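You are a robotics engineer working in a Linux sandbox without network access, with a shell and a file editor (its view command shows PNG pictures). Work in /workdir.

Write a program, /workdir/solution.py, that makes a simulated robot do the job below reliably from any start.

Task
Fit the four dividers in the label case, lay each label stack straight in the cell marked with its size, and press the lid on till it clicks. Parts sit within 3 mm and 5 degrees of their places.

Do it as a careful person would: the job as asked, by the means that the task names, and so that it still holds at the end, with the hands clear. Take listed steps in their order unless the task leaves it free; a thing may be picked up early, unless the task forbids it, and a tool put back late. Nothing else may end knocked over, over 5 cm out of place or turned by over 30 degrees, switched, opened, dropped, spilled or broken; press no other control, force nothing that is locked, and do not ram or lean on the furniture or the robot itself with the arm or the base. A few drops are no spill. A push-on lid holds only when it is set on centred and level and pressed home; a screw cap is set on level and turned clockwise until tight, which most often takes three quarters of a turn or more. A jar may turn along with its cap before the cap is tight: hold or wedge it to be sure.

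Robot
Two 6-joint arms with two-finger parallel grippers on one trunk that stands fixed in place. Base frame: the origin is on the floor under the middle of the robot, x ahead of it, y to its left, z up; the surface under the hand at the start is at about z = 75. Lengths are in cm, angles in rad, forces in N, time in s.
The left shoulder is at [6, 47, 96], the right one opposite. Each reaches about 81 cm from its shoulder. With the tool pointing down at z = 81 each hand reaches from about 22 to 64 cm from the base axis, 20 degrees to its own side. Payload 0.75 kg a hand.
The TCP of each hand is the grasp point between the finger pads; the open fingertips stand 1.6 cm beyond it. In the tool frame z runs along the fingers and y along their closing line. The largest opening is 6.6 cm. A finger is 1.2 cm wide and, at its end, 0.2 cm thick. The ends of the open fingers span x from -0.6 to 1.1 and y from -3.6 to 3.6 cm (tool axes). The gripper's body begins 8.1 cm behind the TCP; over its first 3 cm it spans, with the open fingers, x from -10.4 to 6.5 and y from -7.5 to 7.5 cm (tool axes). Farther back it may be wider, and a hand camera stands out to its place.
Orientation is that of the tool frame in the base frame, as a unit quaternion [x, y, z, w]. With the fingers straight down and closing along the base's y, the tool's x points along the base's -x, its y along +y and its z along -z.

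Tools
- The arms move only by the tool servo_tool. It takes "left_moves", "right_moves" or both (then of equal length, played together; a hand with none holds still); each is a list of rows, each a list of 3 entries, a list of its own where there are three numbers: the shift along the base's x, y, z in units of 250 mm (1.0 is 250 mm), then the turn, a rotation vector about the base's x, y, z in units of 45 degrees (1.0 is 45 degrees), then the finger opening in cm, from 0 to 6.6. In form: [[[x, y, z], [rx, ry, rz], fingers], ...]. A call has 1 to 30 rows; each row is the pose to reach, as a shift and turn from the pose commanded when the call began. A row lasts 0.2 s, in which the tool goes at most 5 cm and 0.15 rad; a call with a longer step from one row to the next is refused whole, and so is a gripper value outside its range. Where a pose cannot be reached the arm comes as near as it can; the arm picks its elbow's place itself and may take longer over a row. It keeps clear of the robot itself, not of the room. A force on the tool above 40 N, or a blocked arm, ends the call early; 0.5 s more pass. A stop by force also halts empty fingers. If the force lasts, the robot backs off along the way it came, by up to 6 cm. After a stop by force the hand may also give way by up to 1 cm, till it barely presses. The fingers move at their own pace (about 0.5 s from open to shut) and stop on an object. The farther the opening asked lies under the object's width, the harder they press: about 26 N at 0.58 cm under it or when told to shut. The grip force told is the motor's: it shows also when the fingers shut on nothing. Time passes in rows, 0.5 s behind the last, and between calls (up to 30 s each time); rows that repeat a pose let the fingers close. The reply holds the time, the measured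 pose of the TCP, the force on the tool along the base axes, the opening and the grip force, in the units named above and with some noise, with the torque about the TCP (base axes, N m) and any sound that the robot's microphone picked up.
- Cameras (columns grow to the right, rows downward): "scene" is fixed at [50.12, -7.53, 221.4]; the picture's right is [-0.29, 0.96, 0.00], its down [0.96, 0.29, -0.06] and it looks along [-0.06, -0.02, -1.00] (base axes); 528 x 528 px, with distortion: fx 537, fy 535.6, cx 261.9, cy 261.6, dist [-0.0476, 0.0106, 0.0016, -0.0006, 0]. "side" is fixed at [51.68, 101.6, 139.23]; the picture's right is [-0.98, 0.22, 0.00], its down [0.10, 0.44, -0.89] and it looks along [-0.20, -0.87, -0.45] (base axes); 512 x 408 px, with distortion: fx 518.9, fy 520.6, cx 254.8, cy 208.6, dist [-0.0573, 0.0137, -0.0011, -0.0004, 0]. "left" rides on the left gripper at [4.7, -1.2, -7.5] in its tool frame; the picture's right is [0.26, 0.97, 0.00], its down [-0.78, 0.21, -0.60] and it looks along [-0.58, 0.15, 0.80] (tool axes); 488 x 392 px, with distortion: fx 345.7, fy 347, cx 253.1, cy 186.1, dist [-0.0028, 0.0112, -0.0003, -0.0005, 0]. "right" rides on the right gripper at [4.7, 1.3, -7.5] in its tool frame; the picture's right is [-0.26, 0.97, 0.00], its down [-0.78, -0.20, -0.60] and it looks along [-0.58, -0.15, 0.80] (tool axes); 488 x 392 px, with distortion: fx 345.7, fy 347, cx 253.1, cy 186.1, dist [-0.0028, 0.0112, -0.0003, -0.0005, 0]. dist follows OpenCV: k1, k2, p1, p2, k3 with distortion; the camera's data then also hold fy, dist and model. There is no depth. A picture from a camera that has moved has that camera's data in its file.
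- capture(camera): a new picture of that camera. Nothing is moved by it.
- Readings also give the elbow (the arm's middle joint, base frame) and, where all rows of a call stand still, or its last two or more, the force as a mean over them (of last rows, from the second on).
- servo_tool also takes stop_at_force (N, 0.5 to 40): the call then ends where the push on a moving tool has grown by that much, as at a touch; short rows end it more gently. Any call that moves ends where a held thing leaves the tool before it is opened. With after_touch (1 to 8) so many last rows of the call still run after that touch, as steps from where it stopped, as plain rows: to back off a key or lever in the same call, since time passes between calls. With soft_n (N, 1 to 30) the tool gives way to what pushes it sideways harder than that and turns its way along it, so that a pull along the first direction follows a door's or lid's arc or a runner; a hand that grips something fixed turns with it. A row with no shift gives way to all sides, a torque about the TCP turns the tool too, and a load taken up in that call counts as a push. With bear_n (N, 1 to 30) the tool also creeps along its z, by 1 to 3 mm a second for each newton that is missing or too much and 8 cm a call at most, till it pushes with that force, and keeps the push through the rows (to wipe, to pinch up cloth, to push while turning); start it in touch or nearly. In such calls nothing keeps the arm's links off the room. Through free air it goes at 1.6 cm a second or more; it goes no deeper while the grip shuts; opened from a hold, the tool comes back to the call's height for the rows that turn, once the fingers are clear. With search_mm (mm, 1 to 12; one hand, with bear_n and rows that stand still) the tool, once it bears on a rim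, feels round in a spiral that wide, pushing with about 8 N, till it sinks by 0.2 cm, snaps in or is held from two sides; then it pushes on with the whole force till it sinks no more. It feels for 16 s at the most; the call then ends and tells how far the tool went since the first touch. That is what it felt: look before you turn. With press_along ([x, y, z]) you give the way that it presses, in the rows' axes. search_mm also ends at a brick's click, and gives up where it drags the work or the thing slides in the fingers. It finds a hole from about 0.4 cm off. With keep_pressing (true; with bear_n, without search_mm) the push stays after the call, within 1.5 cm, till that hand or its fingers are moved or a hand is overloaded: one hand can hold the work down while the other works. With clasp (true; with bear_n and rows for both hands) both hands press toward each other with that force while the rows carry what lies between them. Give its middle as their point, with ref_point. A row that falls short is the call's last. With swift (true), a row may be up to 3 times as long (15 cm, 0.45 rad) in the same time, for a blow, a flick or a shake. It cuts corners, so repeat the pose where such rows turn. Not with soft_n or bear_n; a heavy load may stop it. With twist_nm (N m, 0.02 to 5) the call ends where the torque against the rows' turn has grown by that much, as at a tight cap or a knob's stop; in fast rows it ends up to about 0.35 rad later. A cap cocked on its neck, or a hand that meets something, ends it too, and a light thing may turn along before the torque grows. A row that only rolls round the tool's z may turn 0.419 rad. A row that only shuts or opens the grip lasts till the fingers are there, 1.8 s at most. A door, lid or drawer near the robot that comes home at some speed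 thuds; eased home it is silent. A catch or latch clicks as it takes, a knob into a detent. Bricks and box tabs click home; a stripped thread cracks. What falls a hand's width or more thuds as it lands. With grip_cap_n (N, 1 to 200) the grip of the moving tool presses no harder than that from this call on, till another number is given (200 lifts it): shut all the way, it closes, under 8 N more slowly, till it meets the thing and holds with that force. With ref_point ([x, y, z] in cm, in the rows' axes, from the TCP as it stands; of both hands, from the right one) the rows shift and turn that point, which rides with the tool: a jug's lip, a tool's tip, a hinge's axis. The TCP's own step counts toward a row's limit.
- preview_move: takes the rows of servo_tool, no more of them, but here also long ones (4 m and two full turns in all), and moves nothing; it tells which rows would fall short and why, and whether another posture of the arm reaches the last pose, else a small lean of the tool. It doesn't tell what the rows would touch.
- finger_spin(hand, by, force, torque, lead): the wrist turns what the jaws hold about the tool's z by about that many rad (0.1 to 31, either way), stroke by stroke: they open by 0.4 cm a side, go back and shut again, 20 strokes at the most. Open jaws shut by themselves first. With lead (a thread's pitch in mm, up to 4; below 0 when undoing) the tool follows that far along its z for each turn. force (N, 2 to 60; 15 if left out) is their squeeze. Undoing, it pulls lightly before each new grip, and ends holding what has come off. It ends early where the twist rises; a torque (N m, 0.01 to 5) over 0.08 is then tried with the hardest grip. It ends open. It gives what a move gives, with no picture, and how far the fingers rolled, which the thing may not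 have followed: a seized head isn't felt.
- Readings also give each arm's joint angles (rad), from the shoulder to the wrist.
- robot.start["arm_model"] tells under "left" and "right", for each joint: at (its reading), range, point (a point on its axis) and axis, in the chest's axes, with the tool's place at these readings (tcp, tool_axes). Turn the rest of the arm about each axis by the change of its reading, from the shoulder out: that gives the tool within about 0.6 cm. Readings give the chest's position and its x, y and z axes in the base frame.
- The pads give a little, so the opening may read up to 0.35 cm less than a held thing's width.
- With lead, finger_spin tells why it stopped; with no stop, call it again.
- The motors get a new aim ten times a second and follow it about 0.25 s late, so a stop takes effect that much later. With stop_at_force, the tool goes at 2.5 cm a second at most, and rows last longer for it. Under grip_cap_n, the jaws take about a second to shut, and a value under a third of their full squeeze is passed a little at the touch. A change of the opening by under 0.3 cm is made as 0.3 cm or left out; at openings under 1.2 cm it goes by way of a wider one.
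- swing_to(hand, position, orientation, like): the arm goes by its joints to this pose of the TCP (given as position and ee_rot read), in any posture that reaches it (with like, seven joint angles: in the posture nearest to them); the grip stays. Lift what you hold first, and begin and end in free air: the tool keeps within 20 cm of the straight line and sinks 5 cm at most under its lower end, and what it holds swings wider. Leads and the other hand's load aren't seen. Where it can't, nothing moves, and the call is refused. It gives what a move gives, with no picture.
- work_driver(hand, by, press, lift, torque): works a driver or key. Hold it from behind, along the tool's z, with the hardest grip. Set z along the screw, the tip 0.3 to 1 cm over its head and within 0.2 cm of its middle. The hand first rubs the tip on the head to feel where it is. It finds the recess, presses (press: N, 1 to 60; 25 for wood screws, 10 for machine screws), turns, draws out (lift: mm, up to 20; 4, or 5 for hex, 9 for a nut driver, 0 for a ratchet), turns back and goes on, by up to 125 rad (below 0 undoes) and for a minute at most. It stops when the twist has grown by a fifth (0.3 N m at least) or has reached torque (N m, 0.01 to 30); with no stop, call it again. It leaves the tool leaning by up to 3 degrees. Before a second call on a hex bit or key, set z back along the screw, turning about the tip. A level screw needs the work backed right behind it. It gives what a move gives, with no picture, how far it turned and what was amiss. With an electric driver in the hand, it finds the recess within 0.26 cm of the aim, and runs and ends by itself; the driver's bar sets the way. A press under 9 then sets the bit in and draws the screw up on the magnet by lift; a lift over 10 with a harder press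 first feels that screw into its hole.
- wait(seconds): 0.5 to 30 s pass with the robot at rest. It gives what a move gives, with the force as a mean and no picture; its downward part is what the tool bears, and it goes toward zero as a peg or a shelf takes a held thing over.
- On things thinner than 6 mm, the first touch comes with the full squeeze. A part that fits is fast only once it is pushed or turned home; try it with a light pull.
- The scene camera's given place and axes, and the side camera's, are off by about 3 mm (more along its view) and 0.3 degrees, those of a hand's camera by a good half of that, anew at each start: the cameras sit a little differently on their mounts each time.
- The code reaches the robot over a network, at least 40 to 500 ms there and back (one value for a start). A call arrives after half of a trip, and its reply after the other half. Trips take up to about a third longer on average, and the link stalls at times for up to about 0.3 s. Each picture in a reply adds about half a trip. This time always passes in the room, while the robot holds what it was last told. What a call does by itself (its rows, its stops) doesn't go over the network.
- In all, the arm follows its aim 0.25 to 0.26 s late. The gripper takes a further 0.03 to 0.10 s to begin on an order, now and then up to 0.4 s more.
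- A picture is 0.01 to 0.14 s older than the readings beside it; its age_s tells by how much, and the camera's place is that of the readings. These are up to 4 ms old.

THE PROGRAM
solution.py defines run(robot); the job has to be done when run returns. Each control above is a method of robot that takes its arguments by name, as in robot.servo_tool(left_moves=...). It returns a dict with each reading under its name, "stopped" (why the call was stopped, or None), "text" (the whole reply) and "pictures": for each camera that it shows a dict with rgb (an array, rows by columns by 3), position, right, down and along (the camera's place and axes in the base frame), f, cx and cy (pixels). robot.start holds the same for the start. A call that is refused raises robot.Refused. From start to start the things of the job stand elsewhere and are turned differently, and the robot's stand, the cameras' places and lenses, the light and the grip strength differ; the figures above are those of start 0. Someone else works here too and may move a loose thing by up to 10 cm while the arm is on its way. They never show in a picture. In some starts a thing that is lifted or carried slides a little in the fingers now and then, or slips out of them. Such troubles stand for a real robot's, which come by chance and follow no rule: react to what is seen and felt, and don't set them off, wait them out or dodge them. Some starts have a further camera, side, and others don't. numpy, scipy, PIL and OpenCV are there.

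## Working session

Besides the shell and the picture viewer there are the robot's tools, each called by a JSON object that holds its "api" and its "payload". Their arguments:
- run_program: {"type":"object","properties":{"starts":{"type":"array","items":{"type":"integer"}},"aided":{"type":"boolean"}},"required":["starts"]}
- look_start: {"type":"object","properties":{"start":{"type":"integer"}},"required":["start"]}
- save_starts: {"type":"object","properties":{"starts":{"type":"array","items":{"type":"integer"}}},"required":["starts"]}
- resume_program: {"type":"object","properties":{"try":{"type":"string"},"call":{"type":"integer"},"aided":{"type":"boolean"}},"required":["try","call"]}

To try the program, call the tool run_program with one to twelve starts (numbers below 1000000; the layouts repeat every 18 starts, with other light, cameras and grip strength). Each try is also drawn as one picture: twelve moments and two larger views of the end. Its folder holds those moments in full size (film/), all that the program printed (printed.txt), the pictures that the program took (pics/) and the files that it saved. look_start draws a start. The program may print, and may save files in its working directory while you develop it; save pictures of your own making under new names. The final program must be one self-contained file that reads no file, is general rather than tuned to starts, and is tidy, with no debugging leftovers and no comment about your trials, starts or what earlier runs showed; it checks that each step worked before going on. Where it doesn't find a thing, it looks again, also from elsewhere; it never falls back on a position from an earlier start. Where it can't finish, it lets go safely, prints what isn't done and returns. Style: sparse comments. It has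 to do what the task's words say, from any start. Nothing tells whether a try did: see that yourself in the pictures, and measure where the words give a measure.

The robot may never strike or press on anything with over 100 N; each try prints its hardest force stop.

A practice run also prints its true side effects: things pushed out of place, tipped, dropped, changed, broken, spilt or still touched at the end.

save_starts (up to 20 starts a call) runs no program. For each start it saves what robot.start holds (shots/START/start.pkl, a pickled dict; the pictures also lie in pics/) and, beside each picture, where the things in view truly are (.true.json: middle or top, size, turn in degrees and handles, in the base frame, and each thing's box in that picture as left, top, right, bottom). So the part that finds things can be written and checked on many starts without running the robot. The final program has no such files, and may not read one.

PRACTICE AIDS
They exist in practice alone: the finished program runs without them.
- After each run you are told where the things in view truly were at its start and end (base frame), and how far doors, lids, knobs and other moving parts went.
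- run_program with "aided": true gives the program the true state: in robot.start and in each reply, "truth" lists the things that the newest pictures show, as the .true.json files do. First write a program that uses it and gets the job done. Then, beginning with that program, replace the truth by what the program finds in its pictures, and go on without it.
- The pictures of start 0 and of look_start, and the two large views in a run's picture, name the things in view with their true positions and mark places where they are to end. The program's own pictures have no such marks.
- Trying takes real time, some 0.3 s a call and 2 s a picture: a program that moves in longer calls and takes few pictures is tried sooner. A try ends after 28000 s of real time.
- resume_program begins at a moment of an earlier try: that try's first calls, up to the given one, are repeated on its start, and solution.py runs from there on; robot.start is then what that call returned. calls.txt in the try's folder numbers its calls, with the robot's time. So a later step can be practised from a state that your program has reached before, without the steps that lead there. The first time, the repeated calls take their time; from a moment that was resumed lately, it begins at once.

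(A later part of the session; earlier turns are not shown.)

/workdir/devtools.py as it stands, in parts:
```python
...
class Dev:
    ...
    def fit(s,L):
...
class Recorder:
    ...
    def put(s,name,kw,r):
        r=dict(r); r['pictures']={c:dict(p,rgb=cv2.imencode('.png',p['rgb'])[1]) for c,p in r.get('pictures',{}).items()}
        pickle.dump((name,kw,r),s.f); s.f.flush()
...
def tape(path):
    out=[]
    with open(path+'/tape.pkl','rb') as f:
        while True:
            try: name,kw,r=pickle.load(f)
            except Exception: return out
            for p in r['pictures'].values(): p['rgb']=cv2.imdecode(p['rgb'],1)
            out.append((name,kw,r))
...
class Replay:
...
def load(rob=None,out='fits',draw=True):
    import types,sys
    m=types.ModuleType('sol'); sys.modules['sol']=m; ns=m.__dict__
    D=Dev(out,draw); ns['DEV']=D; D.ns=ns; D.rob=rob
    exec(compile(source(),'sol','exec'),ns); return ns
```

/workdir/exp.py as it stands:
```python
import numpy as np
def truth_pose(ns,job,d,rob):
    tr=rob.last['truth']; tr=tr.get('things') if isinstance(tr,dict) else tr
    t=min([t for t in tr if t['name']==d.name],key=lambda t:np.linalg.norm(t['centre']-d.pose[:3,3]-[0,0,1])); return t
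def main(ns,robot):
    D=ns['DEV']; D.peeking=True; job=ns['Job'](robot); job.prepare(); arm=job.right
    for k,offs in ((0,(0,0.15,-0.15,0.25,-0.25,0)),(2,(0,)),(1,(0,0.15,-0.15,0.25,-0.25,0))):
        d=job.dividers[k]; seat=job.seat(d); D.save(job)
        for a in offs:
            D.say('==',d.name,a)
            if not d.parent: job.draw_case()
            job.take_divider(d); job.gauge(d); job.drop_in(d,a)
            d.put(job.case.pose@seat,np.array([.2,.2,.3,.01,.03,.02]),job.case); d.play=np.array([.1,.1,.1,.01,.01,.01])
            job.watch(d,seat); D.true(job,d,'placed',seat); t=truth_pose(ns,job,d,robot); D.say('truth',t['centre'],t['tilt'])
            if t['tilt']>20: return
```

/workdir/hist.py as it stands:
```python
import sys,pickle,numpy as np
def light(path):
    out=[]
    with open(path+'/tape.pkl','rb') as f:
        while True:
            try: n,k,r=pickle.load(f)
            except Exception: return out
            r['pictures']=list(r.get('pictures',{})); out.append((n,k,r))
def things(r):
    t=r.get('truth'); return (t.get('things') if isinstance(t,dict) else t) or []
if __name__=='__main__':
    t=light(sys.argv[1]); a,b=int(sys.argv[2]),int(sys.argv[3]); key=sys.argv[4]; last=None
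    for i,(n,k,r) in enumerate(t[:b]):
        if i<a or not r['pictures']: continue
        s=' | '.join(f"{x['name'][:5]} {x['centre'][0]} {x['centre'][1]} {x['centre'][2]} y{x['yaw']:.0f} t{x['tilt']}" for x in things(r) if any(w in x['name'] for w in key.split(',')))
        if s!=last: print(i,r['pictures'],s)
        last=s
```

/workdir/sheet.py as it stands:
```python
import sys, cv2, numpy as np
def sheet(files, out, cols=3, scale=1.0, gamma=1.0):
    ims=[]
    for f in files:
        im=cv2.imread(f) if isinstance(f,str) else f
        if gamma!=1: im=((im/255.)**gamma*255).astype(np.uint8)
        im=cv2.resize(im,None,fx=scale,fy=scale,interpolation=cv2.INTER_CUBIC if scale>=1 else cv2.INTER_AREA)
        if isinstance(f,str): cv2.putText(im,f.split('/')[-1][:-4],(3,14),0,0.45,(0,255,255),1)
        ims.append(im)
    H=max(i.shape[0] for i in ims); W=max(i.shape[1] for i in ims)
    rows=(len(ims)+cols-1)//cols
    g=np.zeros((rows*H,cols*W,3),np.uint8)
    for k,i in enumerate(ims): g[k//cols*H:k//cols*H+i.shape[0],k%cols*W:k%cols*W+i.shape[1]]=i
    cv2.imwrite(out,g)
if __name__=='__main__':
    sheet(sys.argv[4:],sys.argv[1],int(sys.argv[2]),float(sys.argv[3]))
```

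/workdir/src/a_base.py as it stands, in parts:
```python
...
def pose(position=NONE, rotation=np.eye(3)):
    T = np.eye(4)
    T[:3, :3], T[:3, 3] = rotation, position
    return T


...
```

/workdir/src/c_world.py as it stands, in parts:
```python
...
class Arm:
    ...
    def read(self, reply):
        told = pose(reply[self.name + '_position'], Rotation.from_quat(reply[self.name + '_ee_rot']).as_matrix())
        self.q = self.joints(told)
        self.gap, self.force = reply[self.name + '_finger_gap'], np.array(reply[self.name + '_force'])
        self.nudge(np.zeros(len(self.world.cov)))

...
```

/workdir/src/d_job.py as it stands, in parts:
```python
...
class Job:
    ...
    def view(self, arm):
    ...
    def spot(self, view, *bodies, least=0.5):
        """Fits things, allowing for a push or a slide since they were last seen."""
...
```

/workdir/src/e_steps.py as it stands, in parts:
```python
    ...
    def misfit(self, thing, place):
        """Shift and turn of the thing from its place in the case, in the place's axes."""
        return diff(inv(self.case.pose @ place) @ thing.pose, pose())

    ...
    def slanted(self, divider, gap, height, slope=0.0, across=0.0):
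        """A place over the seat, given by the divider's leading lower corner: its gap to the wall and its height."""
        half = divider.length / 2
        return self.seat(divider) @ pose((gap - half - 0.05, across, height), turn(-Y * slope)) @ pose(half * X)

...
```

```bash
cd /workdir && sed -n '/== long/,$p' runs/012_start0/log.txt | cut -c1-140 | head -150
```

```text
c8 == long divider 0
  t35 c10 r n9 [ 43.5 -27.5  83.7] err [-3.7 -0.1  1.9] [ 0.9  1.  -0.3] F [-0.  1.  1.] g 6.59  
  t35 c10 l n44 [34.  28.2 92.4] err [ 0.4 -3.7  8.9] [ 1.7  1.8 -1. ] F [ 4. -2. -0.] g 6.59  
  fit9 r finge n58 share 0.50 rms 0.19 sur 0 FAIL
  fit10 r long +3 n347 share 0.83 rms 0.31 sur 5 
  t37 c12 r n3 [ 43.7 -27.3  80.1] err [1.5 1.9 0.6] [0.  0.  0.5] F [1. 1. 2.] g 6.59  
  fit11 r finge n58 share 0.36 rms 0.31 sur 0 FAIL
  fit12 r long  n100 share 0.57 rms 0.52 sur 0 
  pick true-est [-0.18 -0.26]
  t38 c14 r n1 [ 43.7 -27.4  79. ] err [ 2.1  0.9 -0.9] [ 0.1 -0.1  0.1] F [0. 0. 1.] g 2.03  
  t40 c15 r n2 [ 43.5 -27.5  77.5] err [ 0.1 -0.1 -0.2] [-0.1 -0.1  0.1] F [1. 1. 1.] g 2.03  
  t41 c16 r n1 [ 43.5 -27.5  77.5] err [0. 0. 0.] [0. 0. 0.] F [ 1. -0.  6.] g 0.23  
  t43 c17 r n5 [ 43.8 -27.5  80.3] err [ 2.7 -0.3 -1. ] [ 0.3  0.  -0.2] F [ 1.  1. -3.] g 0.23  
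  t49 c18 r n18 [ 47.8 -11.2  82.8] err [-3.4 -0.4 -5.9] [-2.5  0.9  0.2] F [-2. -1.  2.] g 0.23  
  t49 c18 l n26 [37.3  2.3 89.8] err [-1.1  2.2 -6.7] [ 1.7  1.7 -0.5] F [-4.  5. -0.] g 6.59  
  fit13 r case n185 share 1.00 rms 0.21 sur 0 
  held [ 0.94  1.37  5.46  1.01 -6.28  0.09] true [0.98 1.33 4.5 ] 0 6
  t51 c20 r n4 [ 48.3 -11.2  79.9] err [ 2.2 -0.2  2.2] [-0.   0.1 -0.3] F [1. 1. 2.] g 0.23  
  t52 c21 r n3 [ 48.  -11.3  78.7] err [-1.3 -1.5  0.3] [ 0.1  0.3 -0. ] F [-3. -2.  5.] g 0.23  
  bear [-0.4 -1.9 18.2] [-0.1   0.11  0.04  0.07 -0.52 -0.13]
  t55 c23 r n1 [ 48.  -11.3  78.7] err [-0.2 -0.1 -0. ] [ 0.5 -0.3 -0.2] F [6. 4. 6.] g 0.23  
  fit14 r case n118 share 1.00 rms 0.13 sur 0 
  rest [-0.15  0.13  0.05 -0.22 -1.06 -0.27]
  gauged [ 0.89  1.13  1.35 -0.2  -8.8  -0.28] true [0.78 1.14 0.  ] 0 9
  t57 c25 r n6 [ 49.  -11.3  80. ] err [-1.5 -0.5 -0.3] [ 0.3 -0.2  0.2] F [-5. -3.  0.] g 0.23  
  t59 c26 r n5 [ 49.1 -12.4  80. ] err [-0.6  1.6 -1.1] [-0.5  0.3  0.3] F [ 6.  4. -3.] g 0.23  
  fit15 r case n130 share 1.00 rms 0.15 sur 11 
  pushed [-0.17  0.08  2.49  0.36 -1.98  0.55] true [-0.14  0.15  2.2 ] 0 2
  t61 c28 r n3 [ 49.  -12.3  79.8] err [-0.2  0.1  0.3] [-0.   0.2  0.2] F [-6. -4.  0.] g 0.23  
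  fit16 r case n129 share 1.00 rms 0.20 sur 5 
  level [-0.06  0.03  2.27  0.2   0.01  0.43] true [-0.04  0.05  2.2 ] 0 1
  entry [-0.06  0.03  2.27  0.2   0.01  0.43]
  entry [-0.06  0.03  2.27  0.2   0.01  0.43] true [-0.04  0.05  2.2 ] 0 0
  t64 c31 r n1 [ 49.1 -12.3  79.8] err [0. 0. 0.] [0. 0. 0.] F [2. 2. 0.] g 1.33  
  t66 c32 r n5 [ 49.1 -12.1  82.5] err [ 0.3  2.  -2.2] [-0.1  0.4  0.3] F [ 0.  1. -4.] g 1.33  
  fit17 r case n219 share 1.00 rms 0.19 sur 1 
  fit18 l finge n58 share 0.67 rms 0.14 sur 0 
  fit19 l case n525 share 0.97 rms 0.26 sur 2 
  fit20 l long  n131 share 0.76 rms 0.21 sur 0 
  rel [-0.01 -0.06 -0.07 -0.31  0.2  -0.13] true [-0.04  0.05  0.  ] 0 0
placed [-0.01 -0.06 -0.07 -0.31  0.2  -0.13] true [-0.04  0.05  0.  ] 0 0
truth [49.3, -11.9, 76.4] 0
c34 == long divider 0.15
  t72 c35 r n1 [ 49.1 -12.2  83.6] err [ 0.5 -0.6  1.3] [ 0.  -0.3 -0.3] F [ 5.  3. -2.] g 6.55  
  t72 c35 l n26 [34.2 28.4 92.4] err [ 2.3 -0.2  8.6] [ 2.4  1.3 -0.2] F [ 5. -2. -2.] g 6.59  
  fit21 r finge n58 share 0.81 rms 0.34 sur 0 
  fit22 r case n409 share 1.00 rms 0.19 sur 0 
  t74 c37 r n4 [ 49.  -12.3  80.2] err [-1.  -1.9  2.1] [-0.4 -0.4 -0.1] F [ 1. -0.  2.] g 6.55  
  fit23 r long  n92 share 0.34 rms 0.30 sur 1 FAIL
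  fit24 r long  n92 share 0.33 rms 0.26 sur 0 FAIL
  pick true-est [ 0.22 -0.48]
  t76 c39 r n2 [ 49.  -12.2  79. ] err [-0.6 -0.4 -0.6] [-0.1  0.3  0. ] F [-5. -4.  2.] g 1.99  
  t78 c40 r n3 [ 48.9 -12.1  77.5] err [-1.3  0.1  0.2] [0.1 0.3 0.1] F [0. 1. 1.] g 1.99  
  t79 c41 r n2 [ 49.1 -12.1  77.4] err [-0.   0.7 -0.6] [0.4 0.  0.2] F [-6. -4.  1.] g 1.99  
  t80 c42 r n1 [ 49.1 -12.1  77.4] err [0. 0. 0.] [0. 0. 0.] F [-4. -3.  2.] g 0.23  
  t82 c43 r n5 [ 49.1 -12.   80.2] err [-0.4  0.3 -2.1] [ 0.1  0.3 -0.3] F [ 0.  0. -3.] g 0.23  
  t88 c44 r n2 [ 48.4 -11.4  83.5] err [ 3.6 -1.1  0.3] [-0.3 -0.4 -0.4] F [ 4.  4. -3.] g 0.23  
  t88 c44 l n26 [37.1  2.  89.6] err [-1.4  1.3 -8.9] [ 1.6  2.1 -0.4] F [-3.  5.  0.] g 6.59  
  fit25 r case n192 share 1.00 rms 0.21 sur 1 
  held [ 0.93  0.72  6.11 -0.45 -8.45 -0.36] true [0.77 0.74 4.8 ] -1 9
  t91 c46 r n6 [ 48.1 -11.4  79.9] err [ 0.8 -0.4  2.4] [ 0.  -0.1 -0. ] F [1. 0. 1.] g 0.23  
  t92 c47 r n3 [ 48.  -11.2  78.6] err [-0.8  1.6 -0.5] [ 0.1 -0.1  0. ] F [1. 2. 1.] g 0.23  
  bear [ 1.6  0.2 15.7] [ 0.12  0.11 -0.13 -0.1  -0.41 -0.05]
  t94 c49 r n1 [ 47.9 -11.2  78.6] err [-0.1 -0.   0.1] [ 0. -0.  0.] F [1. 0. 7.] g 0.23  
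  fit26 r case n118 share 1.00 rms 0.13 sur 0 
  rest [ 0.15  0.13 -0.09 -0.03 -0.44 -0.06]
  gauged [ 1.19  1.13  1.39 -0.02 -8.8  -0.06] true [0.97 1.03 0.  ] 0 9
  t97 c51 r n7 [ 48.8 -11.2  79.8] err [-0.8  2.1 -1. ] [-0.1  0.1  0.2] F [-4. -3.  1.] g 0.23  
  t99 c52 r n6 [ 48.8 -12.7  79.7] err [-1.   0.3 -1.9] [0.1 0.  0.2] F [ 6.  5. -2.] g 0.23  
  fit27 r case n120 share 0.54 rms 0.28 sur 1 FAIL
  fit28 r case n125 share 1.00 rms 0.15 sur 1 
  pushed [-0.01  0.29  2.4   0.06 -2.36  0.94] true [-0.1   0.35  2.  ] 1 2
  t102 c54 r n3 [ 48.8 -12.8  79.5] err [-1.6 -0.  -0.7] [ 0.4 -0.2  0.2] F [-6. -2.  1.] g 0.23  
  fit29 r case n123 share 1.00 rms 0.15 sur 6 
  level [-0.07  0.25  2.2  -0.2  -0.39  0.61] true [0.   0.25 2.2 ] 0 0
  t103 c56 r n1 [ 48.8 -12.8  79.5] err [-0.8 -0.3 -0.3] [ 0.1 -0.2  0.3] F [-2. -1.  2.] g 0.23  
  entry [-0.08  0.23  2.17 -0.17 -0.07  0.28]
  entry [-0.08  0.23  2.17 -0.17 -0.07  0.28] true [0.04 0.15 2.2 ] 1 0
  t105 c58 r n1 [ 48.8 -12.8  79.5] err [0. 0. 0.] [0. 0. 0.] F [-2. -2.  0.] g 1.33  
  t107 c59 r n5 [ 48.8 -12.8  82.4] err [-0.6  0.1 -1.1] [ 0.2  0.2 -0. ] F [ 0.  1. -4.] g 1.33  
  fit30 r case n220 share 1.00 rms 0.19 sur 1 
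  fit31 l case n503 share 0.91 rms 0.29 sur 0 
  fit32 l long  n134 share 0.44 rms 0.39 sur 4 FAIL
  fit33 l long  n134 share 0.42 rms 0.38 sur 3 FAIL
  rel [ 0. -0.  0. -0.  0.  0.] true [0.04 0.15 0.7 ] 1 5
placed [ 0. -0.  0. -0.  0.  0.] true [0.04 0.15 0.7 ] 1 5
truth [49.2, -12.6, 77.8] 5
c61 == long divider -0.15
  t114 c62 r n1 [ 49.2 -12.9  83.7] err [ 1.  -0.2  2.2] [-0.2 -0.6  0.1] F [ 0.  1. -3.] g 6.59  
  t114 c62 l n26 [34.1 27.6 92.5] err [ 0.6 -1.4  9.7] [ 2.4  1.3 -0.4] F [ 4. -3. -0.] g 6.59  
  fit34 r case n417 share 1.00 rms 0.20 sur 0 
  t116 c64 r n4 [ 49.1 -13.1  80. ] err [ 0.1 -1.8  0. ] [-0.1  0.1 -0. ] F [-0.  0.  1.] g 6.59  
  fit35 r long  n92 share 0.70 rms 0.31 sur 4 
  pick true-est [ 0.43 -0.43]
  t117 c66 r n1 [ 48.7 -12.8  79.2] err [-0.7  1.5 -0.1] [ 0.   0.2 -0.3] F [1. 1. 2.] g 1.95  
  t119 c67 r n2 [ 48.9 -13.1  77.7] err [ 1.1 -1.3  1. ] [-0.1  0.3  0.1] F [1. 1. 2.] g 1.95  
  t120 c68 r n1 [ 48.9 -13.1  77.6] err [0. 0. 0.] [0. 0. 0.] F [2. 1. 6.] g 0.2  
  t122 c69 r n5 [ 48.9 -13.1  80.2] err [-0.1 -0.1 -4.8] [-0.  -0.1  0.1] F [ 2.  2. -5.] g 0.2  
  t128 c70 r n2 [ 48.2 -12.3  83.9] err [1.7 0.6 4.3] [ 0.2 -0.5 -0.3] F [ 4.  3. -1.] g 0.2  
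  t128 c70 l n26 [37.3  1.3 89.6] err [-0.5  1.4 -8.4] [ 1.3  2.1 -0.1] F [-4.  6. -1.] g 6.59  
  fit36 r case n200 share 0.97 rms 0.22 sur 13 
  held [ 1.28  1.05  6.53 -0.33 -9.07  0.58] true [0.92 1.17 5.9 ] 0 13
  t130 c72 r n6 [ 48.1 -12.4  80.1] err [-0.9 -0.5  3.3] [ 0.1 -0.3 -0. ] F [1. 0. 2.] g 0.2  
  t132 c73 r n4 [ 48.3 -12.4  78.8] err [ 0.9  0.1 -0. ] [-0.1  0.3 -0.1] F [-5. -3.  1.] g 0.2  
  bear [2.9 1.  5.6] [-0.41  0.35 -1.27  1.27  0.63  0.08]
  t134 c75 r n1 [ 48.  -12.6  77.5] err [1.1 0.  0.1] [ 0.1 -0.1 -0. ] F [-5. -3.  2.] g 0.2  
  fit37 r case n102 share 0.98 rms 0.10 sur 2 
  rest [-0.36  0.32 -1.25  1.28  0.54  0.3 ]
  gauged [ 0.69  1.32  1.31  1.26 -8.8   0.4 ] true [0.62 1.26 0.  ] 0 9
  t137 c77 r n8 [ 49.3 -12.3  78.6] err [-1.5  1.1 -2.6] [-0.1  0.4  0. ] F [-5. -3.  1.] g 0.2  
  t138 c78 r n2 [ 49.3 -12.5  78.6] err [-1.  -0.3 -2.7] [-0.3  0.3  0.1] F [ 1.  1. -3.] g 0.2  
  t139 c79 r n1 [ 49.5 -12.4  79. ] err [1.2 0.6 1.1] [ 0.  -0.3 -0.1] F [ 7.  4. -2.] g 0.2  
  t141 c80 r n5 [ 49.5 -13.7  79.1] err [0.4 0.8 1.8] [0.2 0.1 0.1] F [ 6.  5. -2.] g 0.2  
  fit38 r case n117 share 1.00 rms 0.18 sur 16 
  pushed [-0.19 -0.15  2.79  0.08 -2.62  0.66] true [-0.11 -0.16  2.4 ] 1 2
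  t143 c82 r n4 [ 49.3 -13.7  78.9] err [-0.7 -0.7  3.1] [ 0.2 -0.1  0.3] F [-4. -2.  2.] g 0.2  
  fit39 r case n104 share 1.00 rms 0.21 sur 10 
  level [-0.07 -0.09  2.54 -0.06 -0.21  0.58] true [-0.01 -0.05  2.5 ] 0 0
  t144 c84 r n1 [ 49.5 -13.6  78.8] err [1.2 0.4 2.5] [ 0.3 -0.4  0.2] F [-2. -2.  2.] g 0.2  
  t145 c85 r n1 [ 49.4 -13.7  78.7] err [ 0.3 -0.4  1.3] [-0.1 -0.   0.1] F [-5. -3.  0.] g 0.2  
  entry [-0.09 -0.18  2.33 -0.02  0.12  0.06]
  entry [-0.09 -0.18  2.33 -0.02  0.12  0.06] true [-0.01 -0.05  2.3 ] 0 1
  t148 c87 r n1 [ 49.4 -13.6  78.6] err [0. 0. 0.] [0. 0. 0.] F [2. 1. 0.] g 1.29  
  t150 c88 r n5 [ 49.4 -13.5  81.4] err [ 0.   0.9 -2.1] [ 0.   0.2 -0.1] F [ 0.  1. -3.] g 1.29  
  fit40 r case n197 share 1.00 rms 0.18 sur 2 
  fit41 l case n486 share 0.97 rms 0.27 sur 4 
  fit42 l long  n129 share 0.74 rms 0.15 sur 1 
  rel [ 0.   -0.1  -0.09 -0.35  0.21  0.01] true [0.09 0.05 0.  ] 0 0
placed [ 0.   -0.1  -0.09 -0.35  0.21  0.01] true [0.09 0.05 0.  ] 0 0
truth [49.6, -13.2, 76.4] 0
c90 == long divider 0.25
  t157 c91 r n1 [ 49.6 -13.5  83.8] err [ 2.5 -0.2  3.4] [-0.1  0.   0.1] F [ 1.  0. -2.] g 6.59  
  t157 c91 l n26 [34.1 27.2 92.4] err [ 0.5 -0.3  8.3] [ 2.3  1.1 -0.6] F [ 5. -2. -1.] g 6.59  
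  fit43 r case n410 share 1.00 rms 0.19 sur 1 
  t159 c93 r n5 [ 49.2 -13.6  80.1] err [-1.1 -0.9  1.7] [-0.   0.1 -0. ] F [ 0. -1.  2.] g 6.59  
  fit44 r long  n97 share 0.51 rms 0.47 sur 1 
  pick true-est [ 0.1  -0.39]
  t161 c95 r n2 [ 49.6 -13.8  79. ] err [ 1.1 -2.4  0.7] [-0.  -0.2 -0.1] F [-3. -3.  2.] g 1.95  
  t162 c96 r n3 [ 49.6 -13.4  77.5] err [1.2 1.4 1.7] [ 0.5 -0.5  0.1] F [ 0. -0.  2.] g 1.95  
  t163 c97 r n1 [ 49.4 -13.5  77.3] err [-0.7  0.3 -0.6] [-0.   0.1  0.1] F [-4. -2.  1.] g 1.95  
  t164 c98 r n1 [ 49.4 -13.6  77.3] err [0. 0. 0.] [0. 0. 0.] F [-3. -2.  2.] g 0.23  
  t166 c99 r n5 [ 49.3 -13.7  79.8] err [-0.5 -0.8 -4.5] [-0.4  0.5 -0.1] F [ 1.  1. -2.] g 0.23  
  t172 c100 r n2 [ 48.5 -12.8  83.6] err [ 1.8 -0.   1.6] [ 0.2 -0.3 -0.5] F [ 5.  3. -2.] g 0.23  
  t172 c100 l n26 [37.4  0.9 89.6] err [-1.3  2.8 -9. ] [ 1.7  1.9 -0.1] F [-4.  5.  1.] g 6.59  
  fit45 r case n195 share 1.00 rms 0.21 sur 1 
  held [ 1.12  0.85  6.25 -0.32 -9.01 -0.48] true [0.96 0.88 5.1 ] -1 8
  t175 c102 r n6 [ 48.3 -12.8  79.9] err [-0.4 -0.2  2.2] [ 0.1 -0.2 -0.1] F [1. 0. 1.] g 0.23  
  t176 c103 r n3 [ 48.3 -12.8  78.7] err [-0.   0.2 -0. ] [-0.1  0.1  0.2] F [-5. -2.  2.] g 0.23  
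  bear [ 0.6 -0.2 16.6] [ 0.13 -0.12 -0.13 -0.07 -0.2   0.14]
  t178 c105 r n1 [ 48.5 -12.6  78.6] err [0.5 0.2 0.2] [0.2 0.  0. ] F [-5. -2.  2.] g 0.23  
```

```bash
cd /workdir && sed -n '/c90 == long/,$p' runs/012_start0/log.txt | cut -c1-160 | tail -42; ls runs/012_start0/pics | tail -8
```

```text
  fit46 r case n122 share 1.00 rms 0.12 sur 0 
  rest [ 0.17 -0.16 -0.11 -0.03 -0.38  0.14]
  gauged [ 1.22  0.84  1.4  -0.04 -8.8   0.14] true [1.06 0.79 0.  ] 0 9
  t181 c107 r n6 [ 48.9 -12.8  79.7] err [-1.8  1.4 -2.2] [ 0.  -0.1  0.4] F [-5. -3.  0.] g 0.23  
  t182 c108 r n2 [ 49.1 -12.9  80. ] err [0.9 0.1 0.7] [-0.  0.  0.] F [-1. -0. -2.] g 0.23  
  t184 c109 r n6 [ 49.  -14.2  80. ] err [-0.5  1.   0.4] [ 0.2  0.3 -0.1] F [ 7.  5. -2.] g 0.23  
  fit47 r case n127 share 1.00 rms 0.20 sur 26 
  pushed [-0.09  0.34  2.64  0.35 -2.64  0.53] true [-0.08  0.34  2.2 ] 1 3
  t186 c111 r n3 [ 48.8 -14.   79.6] err [-1.8  0.3  0.4] [ 0.2  0.3 -0.1] F [-4. -3.  1.] g 0.23  
  fit48 r case n124 share 1.00 rms 0.16 sur 6 
  level [-0.07  0.34  2.31  0.3  -0.13  0.22] true [0.02 0.35 2.3 ] 0 1
  entry [-0.07  0.34  2.31  0.3  -0.13  0.22]
  entry [-0.07  0.34  2.31  0.3  -0.13  0.22] true [0.02 0.35 2.3 ] 0 1
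  t189 c114 r n1 [ 49.  -14.   79.7] err [0. 0. 0.] [0. 0. 0.] F [2. 2. 0.] g 1.33  
  t191 c115 r n5 [ 49.  -13.9  82.6] err [ 0.4  1.3 -1.4] [ 0.   0.2 -0.2] F [ 1.  0. -4.] g 1.33  
  fit49 r case n226 share 1.00 rms 0.19 sur 4 
  fit50 l case n501 share 0.90 rms 0.27 sur 4 
  fit51 l long  n133 share 0.39 rms 0.44 sur 3 FAIL
  fit52 l long  n134 share 0.39 rms 0.40 sur 3 FAIL
  rel [ 0.  0.  0. -0. -0.  0.] true [0.03 0.15 0.6 ] 1 5
placed [ 0.  0.  0. -0. -0.  0.] true [0.03 0.15 0.6 ] 1 5
truth [49.5, -13.8, 77.8] 5
c117 == long divider -0.25
  t198 c118 r n1 [ 49.5 -14.   83.7] err [2.2 0.8 1.7] [ 0.2 -0.3 -0.2] F [ 1.  1. -3.] g 6.55  
  t198 c118 l n26 [34.2 26.5 92.6] err [ 1.7 -2.1 10.4] [ 2.4  1.  -0.4] F [ 4. -2. -1.] g 6.59  
  fit53 r case n415 share 1.00 rms 0.21 sur 1 
  t200 c120 r n4 [ 49.  -14.3  80. ] err [-2.1 -1.9 -0.2] [-0.2  0.2  0.1] F [0. 1. 1.] g 6.55  
  fit54 r long  n90 share 0.74 rms 0.29 sur 3 
  pick true-est [ 0.48 -0.49]
  t201 c122 r n2 [ 49.1 -14.2  79.2] err [ 0.7 -0.7  1.8] [ 0.1 -0.  -0.3] F [-5. -3.  1.] g 2.03  
  t203 c123 r n3 [ 49.  -13.9  77.6] err [-0.2  1.4  2.2] [ 0.2 -0.3  0.5] F [ 0. -1.  2.] g 2.03  
  t204 c124 r n1 [ 49.  -14.2  77.4] err [-0.7 -1.1 -0.1] [-0.1  0.2  0. ] F [-4. -3.  1.] g 2.03  
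  t205 c125 r n1 [ 49.  -14.3  77.4] err [0. 0. 0.] [0. 0. 0.] F [-3. -3.  1.] g 0.04  
Traceback (most recent call last):
  File "solution.py", line 7, in run
    exec(open('/workdir/exp.py').read(),e); e['main'](ns,rob)
                                            ~~~~~~~~~^^^^^^^^
  File "<string>", line 12, in main
  File "sol", line 1018, in take_divider
  File "sol", line 901, in take
  File "sol", line 898, in clasp
sol.Trouble: it is not between the fingers
139_right.json
139_right.png
140_left.json
140_left.png
143_right.json
143_right.png
145_right.json
145_right.png
```

```bash
cd /workdir && ls runs/012_start0/pics | tr '\n' ' ' | sed 's/[0-9]*_[a-z]*.json//g'; python - <<'E'
import devtools,cv2,numpy as np
t=devtools.tape('runs/012_start0')
L=[(i,r['pictures']['left']['rgb']) for i,(n,k,r) in enumerate(t) if n=='capture' and k['camera']=='left']
print([i for i,_ in L])
ims=[cv2.resize(L[k][1][40:260,80:420,::-1],None,fx=2.6,fy=2.6,interpolation=cv2.INTER_CUBIC) for k in (2,3)]
R=[t[i-1][2]['pictures']['right']['rgb'] for i in (L[2][0],L[3][0])]
ims+=[cv2.resize(r[0:220,80:420,::-1],None,fx=2.6,fy=2.6,interpolation=cv2.INTER_CUBIC) for r in R]
cv2.imwrite('viz/a.jpg',np.vstack([np.hstack(ims[:2]),np.hstack(ims[2:])]))
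E
```

```text
 000_left.png  000_right.png  000_scene.png  000_side.png  003_scene.png  006_right.png  007_left.png  010_right.png  011_left.png  015_right.png  018_right.png  026_right.png  032_right.png  035_right.png  038_right.png  039_scene.png  042_right.png  043_left.png  046_right.png  048_right.png  057_right.png  063_right.png  067_right.png  069_right.png  071_scene.png  074_right.png  075_left.png  078_right.png  080_right.png  088_right.png  093_right.png  099_right.png  102_right.png  105_scene.png  108_right.png  109_left.png  112_right.png  114_right.png  122_right.png  128_right.png  132_right.png  135_right.png  136_scene.png  139_right.png  140_left.png  143_right.png  145_right.png [5, 8, 34, 61, 90, 117]
```

View /workdir/viz/a.jpg

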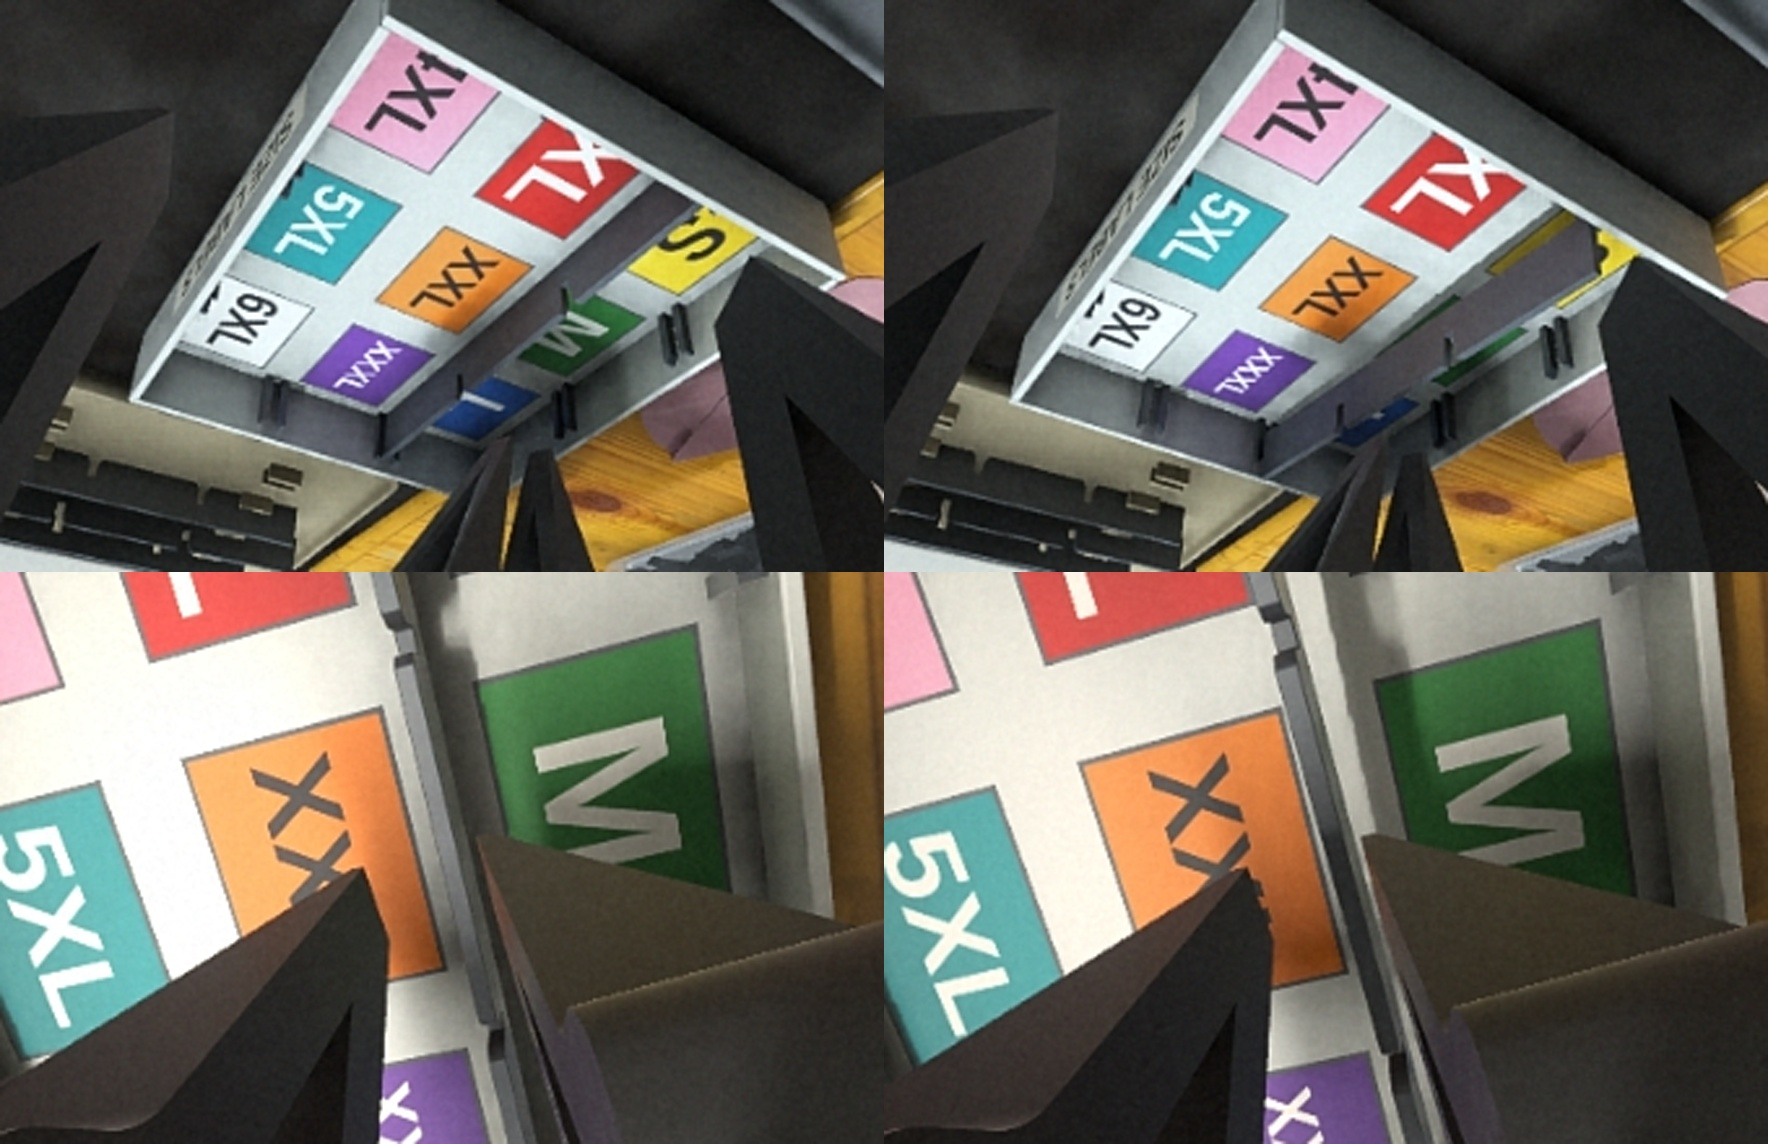

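```bash
cd /workdir && export OMP_NUM_THREADS=1 && cat > t21.py <<'E'
import devtools,numpy as np,copy,pickle,io,contextlib
rob=devtools.Replay('runs/012_start0'); ns=devtools.load(rob,'viz/fits',draw=False); D=ns['DEV']; D.quiet=True
J=ns['Job']; w=J.watch; DEG=np.pi/180; snaps=[]
def watch(s,d,seat):
    vr=s.view(s.right); s.spot(vr,s.case,least=.6); vl=s.view(s.left); s.spot(vl,s.case,least=.6)
    s.robot=None
    for a in s.arms: a.robot=None
    snaps.append(pickle.dumps((s,d,seat,vr,vl)))
    s.robot=rob
    for a in s.arms: a.robot=rob
    s.spot(vl,d,least=.45)
J.watch=watch
e={}; exec(open('exp.py').read(),e)
with contextlib.redirect_stdout(io.StringIO()):
    try: e['main'](ns,rob)
    except BaseException as x: pass
pickle.dump(snaps,open('t21.pkl','wb')); print(len(snaps))
E
python t21.py; cat > t22.py <<'E'
import devtools,numpy as np,pickle
class R: n=0; last={}
ns=devtools.load(R,'viz/fits'); D=ns['DEV']; DEG=np.pi/180; sp=ns['spread'](1,1)
for b in pickle.load(open('t21.pkl','rb')):
    print('----')
    for h1,h2 in ((0,0),(.6,2.2),(2.2,.6),(2.2,2.2),(1,1)):
        s,d,seat,vr,vl=pickle.loads(b)
        d.put(s.case.pose@s.slanted(d,0.05,h1,(h2-h1)/d.length),np.array([.05,.1,.25,2*DEG,1.2*DEG,.8*DEG]),s.case)
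        ok=s.world.fit(vl,[d],.3); print('   ',h1,h2,s.misfit(d,seat)/sp)
E
python t22.py
```

```text
4
----
  fit1 l long  n133 share 0.76 rms 0.23 sur 0 
    0 0 [ 0.   -0.02 -0.02 -0.94 -0.03  0.05]
  fit2 l long  n139 share 0.34 rms 0.61 sur 14 
    0.6 2.2 [ 0.04  0.13  0.59 -1.72 -4.38  0.41]
  fit3 l long  n140 share 0.71 rms 0.30 sur 35 
    2.2 0.6 [-0.13  0.21  0.29 -1.5   2.02 -1.46]
  fit4 l long  n145 share 0.23 rms 0.62 sur 23 FAIL
    2.2 2.2 [ 0.   0.   2.2 -0.   0.   0. ]
  fit5 l long  n134 share 0.70 rms 0.19 sur 13 
    1 1 [-0.    0.16  0.22 -1.64  0.04 -0.02]
----
  fit6 l long  n137 share 0.48 rms 0.43 sur 6 
    0 0 [-0.01 -0.02  0.55  0.19  0.01 -0.67]
  fit7 l long  n142 share 0.54 rms 0.47 sur 1 
    0.6 2.2 [-0.03  0.06  1.19  0.35 -5.24  0.26]
  fit8 l long  n137 share 0.34 rms 0.58 sur 16 
    2.2 0.6 [-0.09  0.09  0.77 -0.27  2.18 -1.24]
  fit9 l long  n146 share 0.49 rms 0.32 sur 18 
    2.2 2.2 [ 0.01  0.1   1.4  -0.38 -2.71 -1.11]
  fit10 l long  n143 share 0.52 rms 0.46 sur 7 
    1 1 [-0.   -0.    1.    0.25 -2.9  -0.89]
----
  fit11 l long  n133 share 0.71 rms 0.15 sur 0 
    0 0 [ 0.   -0.02  0.02 -1.19  0.13  0.07]
  fit12 l long  n137 share 0.38 rms 0.61 sur 17 
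    0.6 2.2 [ 0.05  0.12  0.49 -1.41 -3.91  0.78]
  fit13 l long  n141 share 0.76 rms 0.27 sur 35 
    2.2 0.6 [-0.13  0.16  0.25 -1.77  1.69 -1.16]
  fit14 l long  n145 share 0.25 rms 0.57 sur 24 FAIL
    2.2 2.2 [-0.  -0.   2.2 -0.  -0.   0. ]
  fit15 l long  n142 share 0.72 rms 0.23 sur 15 
    1 1 [-0.02  0.24  0.34 -2.18  0.89 -0.59]
----
  fit16 l long  n137 share 0.42 rms 0.42 sur 5 
    0 0 [-0.   -0.05  0.52  1.12 -0.37 -0.44]
  fit17 l long  n142 share 0.55 rms 0.49 sur 1 
    0.6 2.2 [-0.02  0.04  1.22  0.69 -5.25  0.02]
  fit18 l long  n142 share 0.38 rms 0.57 sur 15 
    2.2 0.6 [-0.09  0.12  0.84 -1.    2.53 -1.39]
  fit19 l long  n152 share 0.56 rms 0.23 sur 20 
    2.2 2.2 [-0.03  0.21  1.54 -0.18 -3.32 -0.82]
  fit20 l long  n139 share 0.42 rms 0.35 sur 3 
    1 1 [-0.    0.08  0.68  0.54 -0.43 -0.37]
```

```bash
cd /workdir && export OMP_NUM_THREADS=1 && grep -n "^rack\|pick true\|==\|^long\|^short" runs/011_start131/log.txt | head -12; python hist.py runs/011_start131 0 30 "divider" | cut -c1-250; for s in 112 131 151 176 196 199 219 242 262 282 301 323; do echo $s $(grep -A14 "== [ls].* divider 0" runs/011_start$s/log.txt | grep -B4 "pick true" | grep "pick\|+[0-9] n" | sed 's/pick true-est//; s/fit[0-9]* r//; s/rms.*//; s/share//' | tr -s ' \n' ' '); done
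```

```text
5:rack 0.81 [ 50.75 -36.  ] -1.5
15:c2 == case 0
28:c8 == long divider 0
38:  pick true-est [-6.3  -0.31]
44:long divider: it is not between the fingers
46:c18 == long divider 1
52:rack 0.81 [ 50.75 -36.  ] -1.5
59:  pick true-est [ 0.04 -0.29]
108:c56 == long divider 0
115:  pick true-est [-1.15 -0.4 ]
130:  pick true-est [ 0.23 -0.36]
195:long divider: stopped in row 6 (right hand): the force on the tool passed its limit at 40 N (the readings are from after the stop); the commanded pose is now the measured one
0 ['scene', 'right', 'left', 'side'] long  51.2 -20.6 76.4 y-1 t0 | short 51.2 -24.1 76.4 y-1 t0 | long  51.1 -27.6 76.4 y-1 t0 | short 51.1 -31.1 76.4 y-1 t0
24 ['right'] long  51.2 -20.6 76.4 y-1 t0 | short 51.2 -24.1 76.4 y-1 t0 | long  51.1 -27.6 76.4 y-1 t0 | short 51.1 -31.1 76.4 y-1 t0 | divid 51.0 -36.4 75.6 y-91 t0
112 [-0.1 0.63] [0.09 0.76] [0.12 0.72] [0.29 0.85]
131 [-6.3 -0.31] [-1.15 -0.4 ]
151 [0.55 0.11] [0.2 0.11] [0.3 0.08] [0.41 0.08]
176 [-0.23 0.28] [-1.03 0.19] [-0.61 0.15]
196 [-0.01 -0.02] [-0.03 0.06]
199 long +3 n359 0.81 [-0.21 0.4 ] [-0.27 0.48] [-0.24 0.23]
219 [0.59 0.45] [0.69 0.3 ] [0.9 0.32] [0.99 0.32]
242 [0.11 0.61] [0.19 0.63] [0.18 0.68] [0.1 0.51]
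262 [-0.18 -0.09] [-0.17 -0.14] [-0.11 -0.08] [-0.11 -0.06]
282 long +3 n339 0.80 [ 0.09 -0.2 ] [ 0.11 -0.19] [ 0.16 -0.1 ] [ 0.19 -0.31]
301 long +3 n353 0.80 [-0.18 -0.43] [ 0.33 -0.25]
323 long +3 n350 0.78 [0.3 0.38] [0.36 0.31] [0.35 0.27] [0.43 0.15]
```

```bash
cd /workdir && sed -n 28,60p runs/011_start131/log.txt | cut -c1-130; F=runs/011_start131/fits; ls $F | head -3; python sheet.py viz/a.jpg 2 0.8 $F/010.jpg $F/011.jpg $F/013.jpg $F/014.jpg
```

```text
c8 == long divider 0
draw 5.5
  t32 c10 r n11 [43.9 -6.4 84.8] err [-0.4 -1.1 -1.9] [-1.6 -0.1  0.7] F [-0. -1.  2.] g 6.6  
  t32 c10 l n44 [34.  34.  92.8] err [-0.4 -3.1 12.5] [ 1.1  1.4 -1.3] F [ 4. -2.  0.] g 6.6  
  fit9 r finge n57 share 0.97 rms 0.29 sur 13 
  fit10 r case n196 share 0.99 rms 0.28 sur 1 
  t34 c12 r n3 [44.  -6.4 81.7] err [-0.4 -1.4  2.1] [ 0.  -0.2 -0.2] F [1. 0. 2.] g 6.6  
  fit11 r finge n57 share 0.81 rms 0.26 sur 0 
  fit12 r case n189 share 0.20 rms 0.58 sur 12 FAIL
  fit13 r case n193 share 0.86 rms 0.16 sur 5 
  pick true-est [-6.3  -0.31]
  t36 c14 r n2 [42.5 -5.3 80.3] err [-3.2 -1.1 -2.5] [-0.3  0.6 -0.1] F [-3. -4.  1.] g 1.41  
  t37 c15 r n1 [43.  -5.1 80.5] err [ 1.1  0.9 -0.9] [ 0.3 -0.2 -0.2] F [-2. -0. -1.] g 1.41  
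  t38 c16 r n2 [43.  -5.3 79.1] err [ 1.4 -0.7  0.9] [ 0.2 -0.3 -0.1] F [0. 0. 2.] g 1.41  
  t38 c17 r n1 [42.9 -5.3 79. ] err [ 0.6 -0.5  0.6] [ 0.  -0.3 -0.1] F [-4. -4.  2.] g 1.41  
  t40 c18 r n1 [42.8 -5.2 79.1] err [0. 0. 0.] [0. 0. 0.] F [-2. -2.  1.] g 0.0  
long divider: it is not between the fingers
  (trouble at call 18 )
c18 == long divider 1
  t41 c19 r n1 [42.8 -5.2 79.1] err [0. 0. 0.] [0. 0. 0.] F [-2. -2.  1.] g 0.4  
  t43 c20 r n5 [42.8 -5.  83. ] err [-0.2  1.5 -1. ] [0.1 0.1 0.3] F [ 2.  1. -3.] g 0.4  
  t46 c21 l n9 [12.2 22.4 99.8] err [1.8 1.5 0.3] [-0.  -0.3  0. ] F [ 0. -1. -2.] g 6.6  
  t46 c21 r n14 [ 12.5 -22.  101.1] err [ 5.5  2.7 13.3] [ 0.9 -1.2  0.3] F [-0.  2. -0.] g 0.4  
case 0.85 [44.25 -4.5 ] 0.0
rack 0.81 [ 50.75 -36.  ] -1.5
  t52 c23 r n22 [ 51.3 -20.8  82.6] err [-4.5 -2.4 -9.6] [-1.   1.5 -0.2] F [0. 0. 2.] g 6.58  
  t52 c23 l n9 [33.7 35.3 91.1] err [-3.2 -0.5 -4. ] [-0.1  1.  -0. ] F [0. 0. 1.] g 6.6  
  fit14 r long +3 n332 share 0.66 rms 0.33 sur 4 
  t54 c25 r n3 [ 51.6 -20.2  79.9] err [-1.3  0.8 -1.4] [ 0.2  0.3 -0.2] F [1. 0. 1.] g 6.58  
  fit15 r long  n100 share 0.35 rms 0.71 sur 1 FAIL
  fit16 r long  n100 share 0.34 rms 0.70 sur 0 FAIL
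  pick true-est [ 0.04 -0.29]
  t55 c27 r n1 [ 51.5 -20.2  79.2] err [-2.2  1.  -0.2] [0.  0.3 0.3] F [0. 0. 1.] g 4.99  
001.jpg
002.jpg
003.jpg
```

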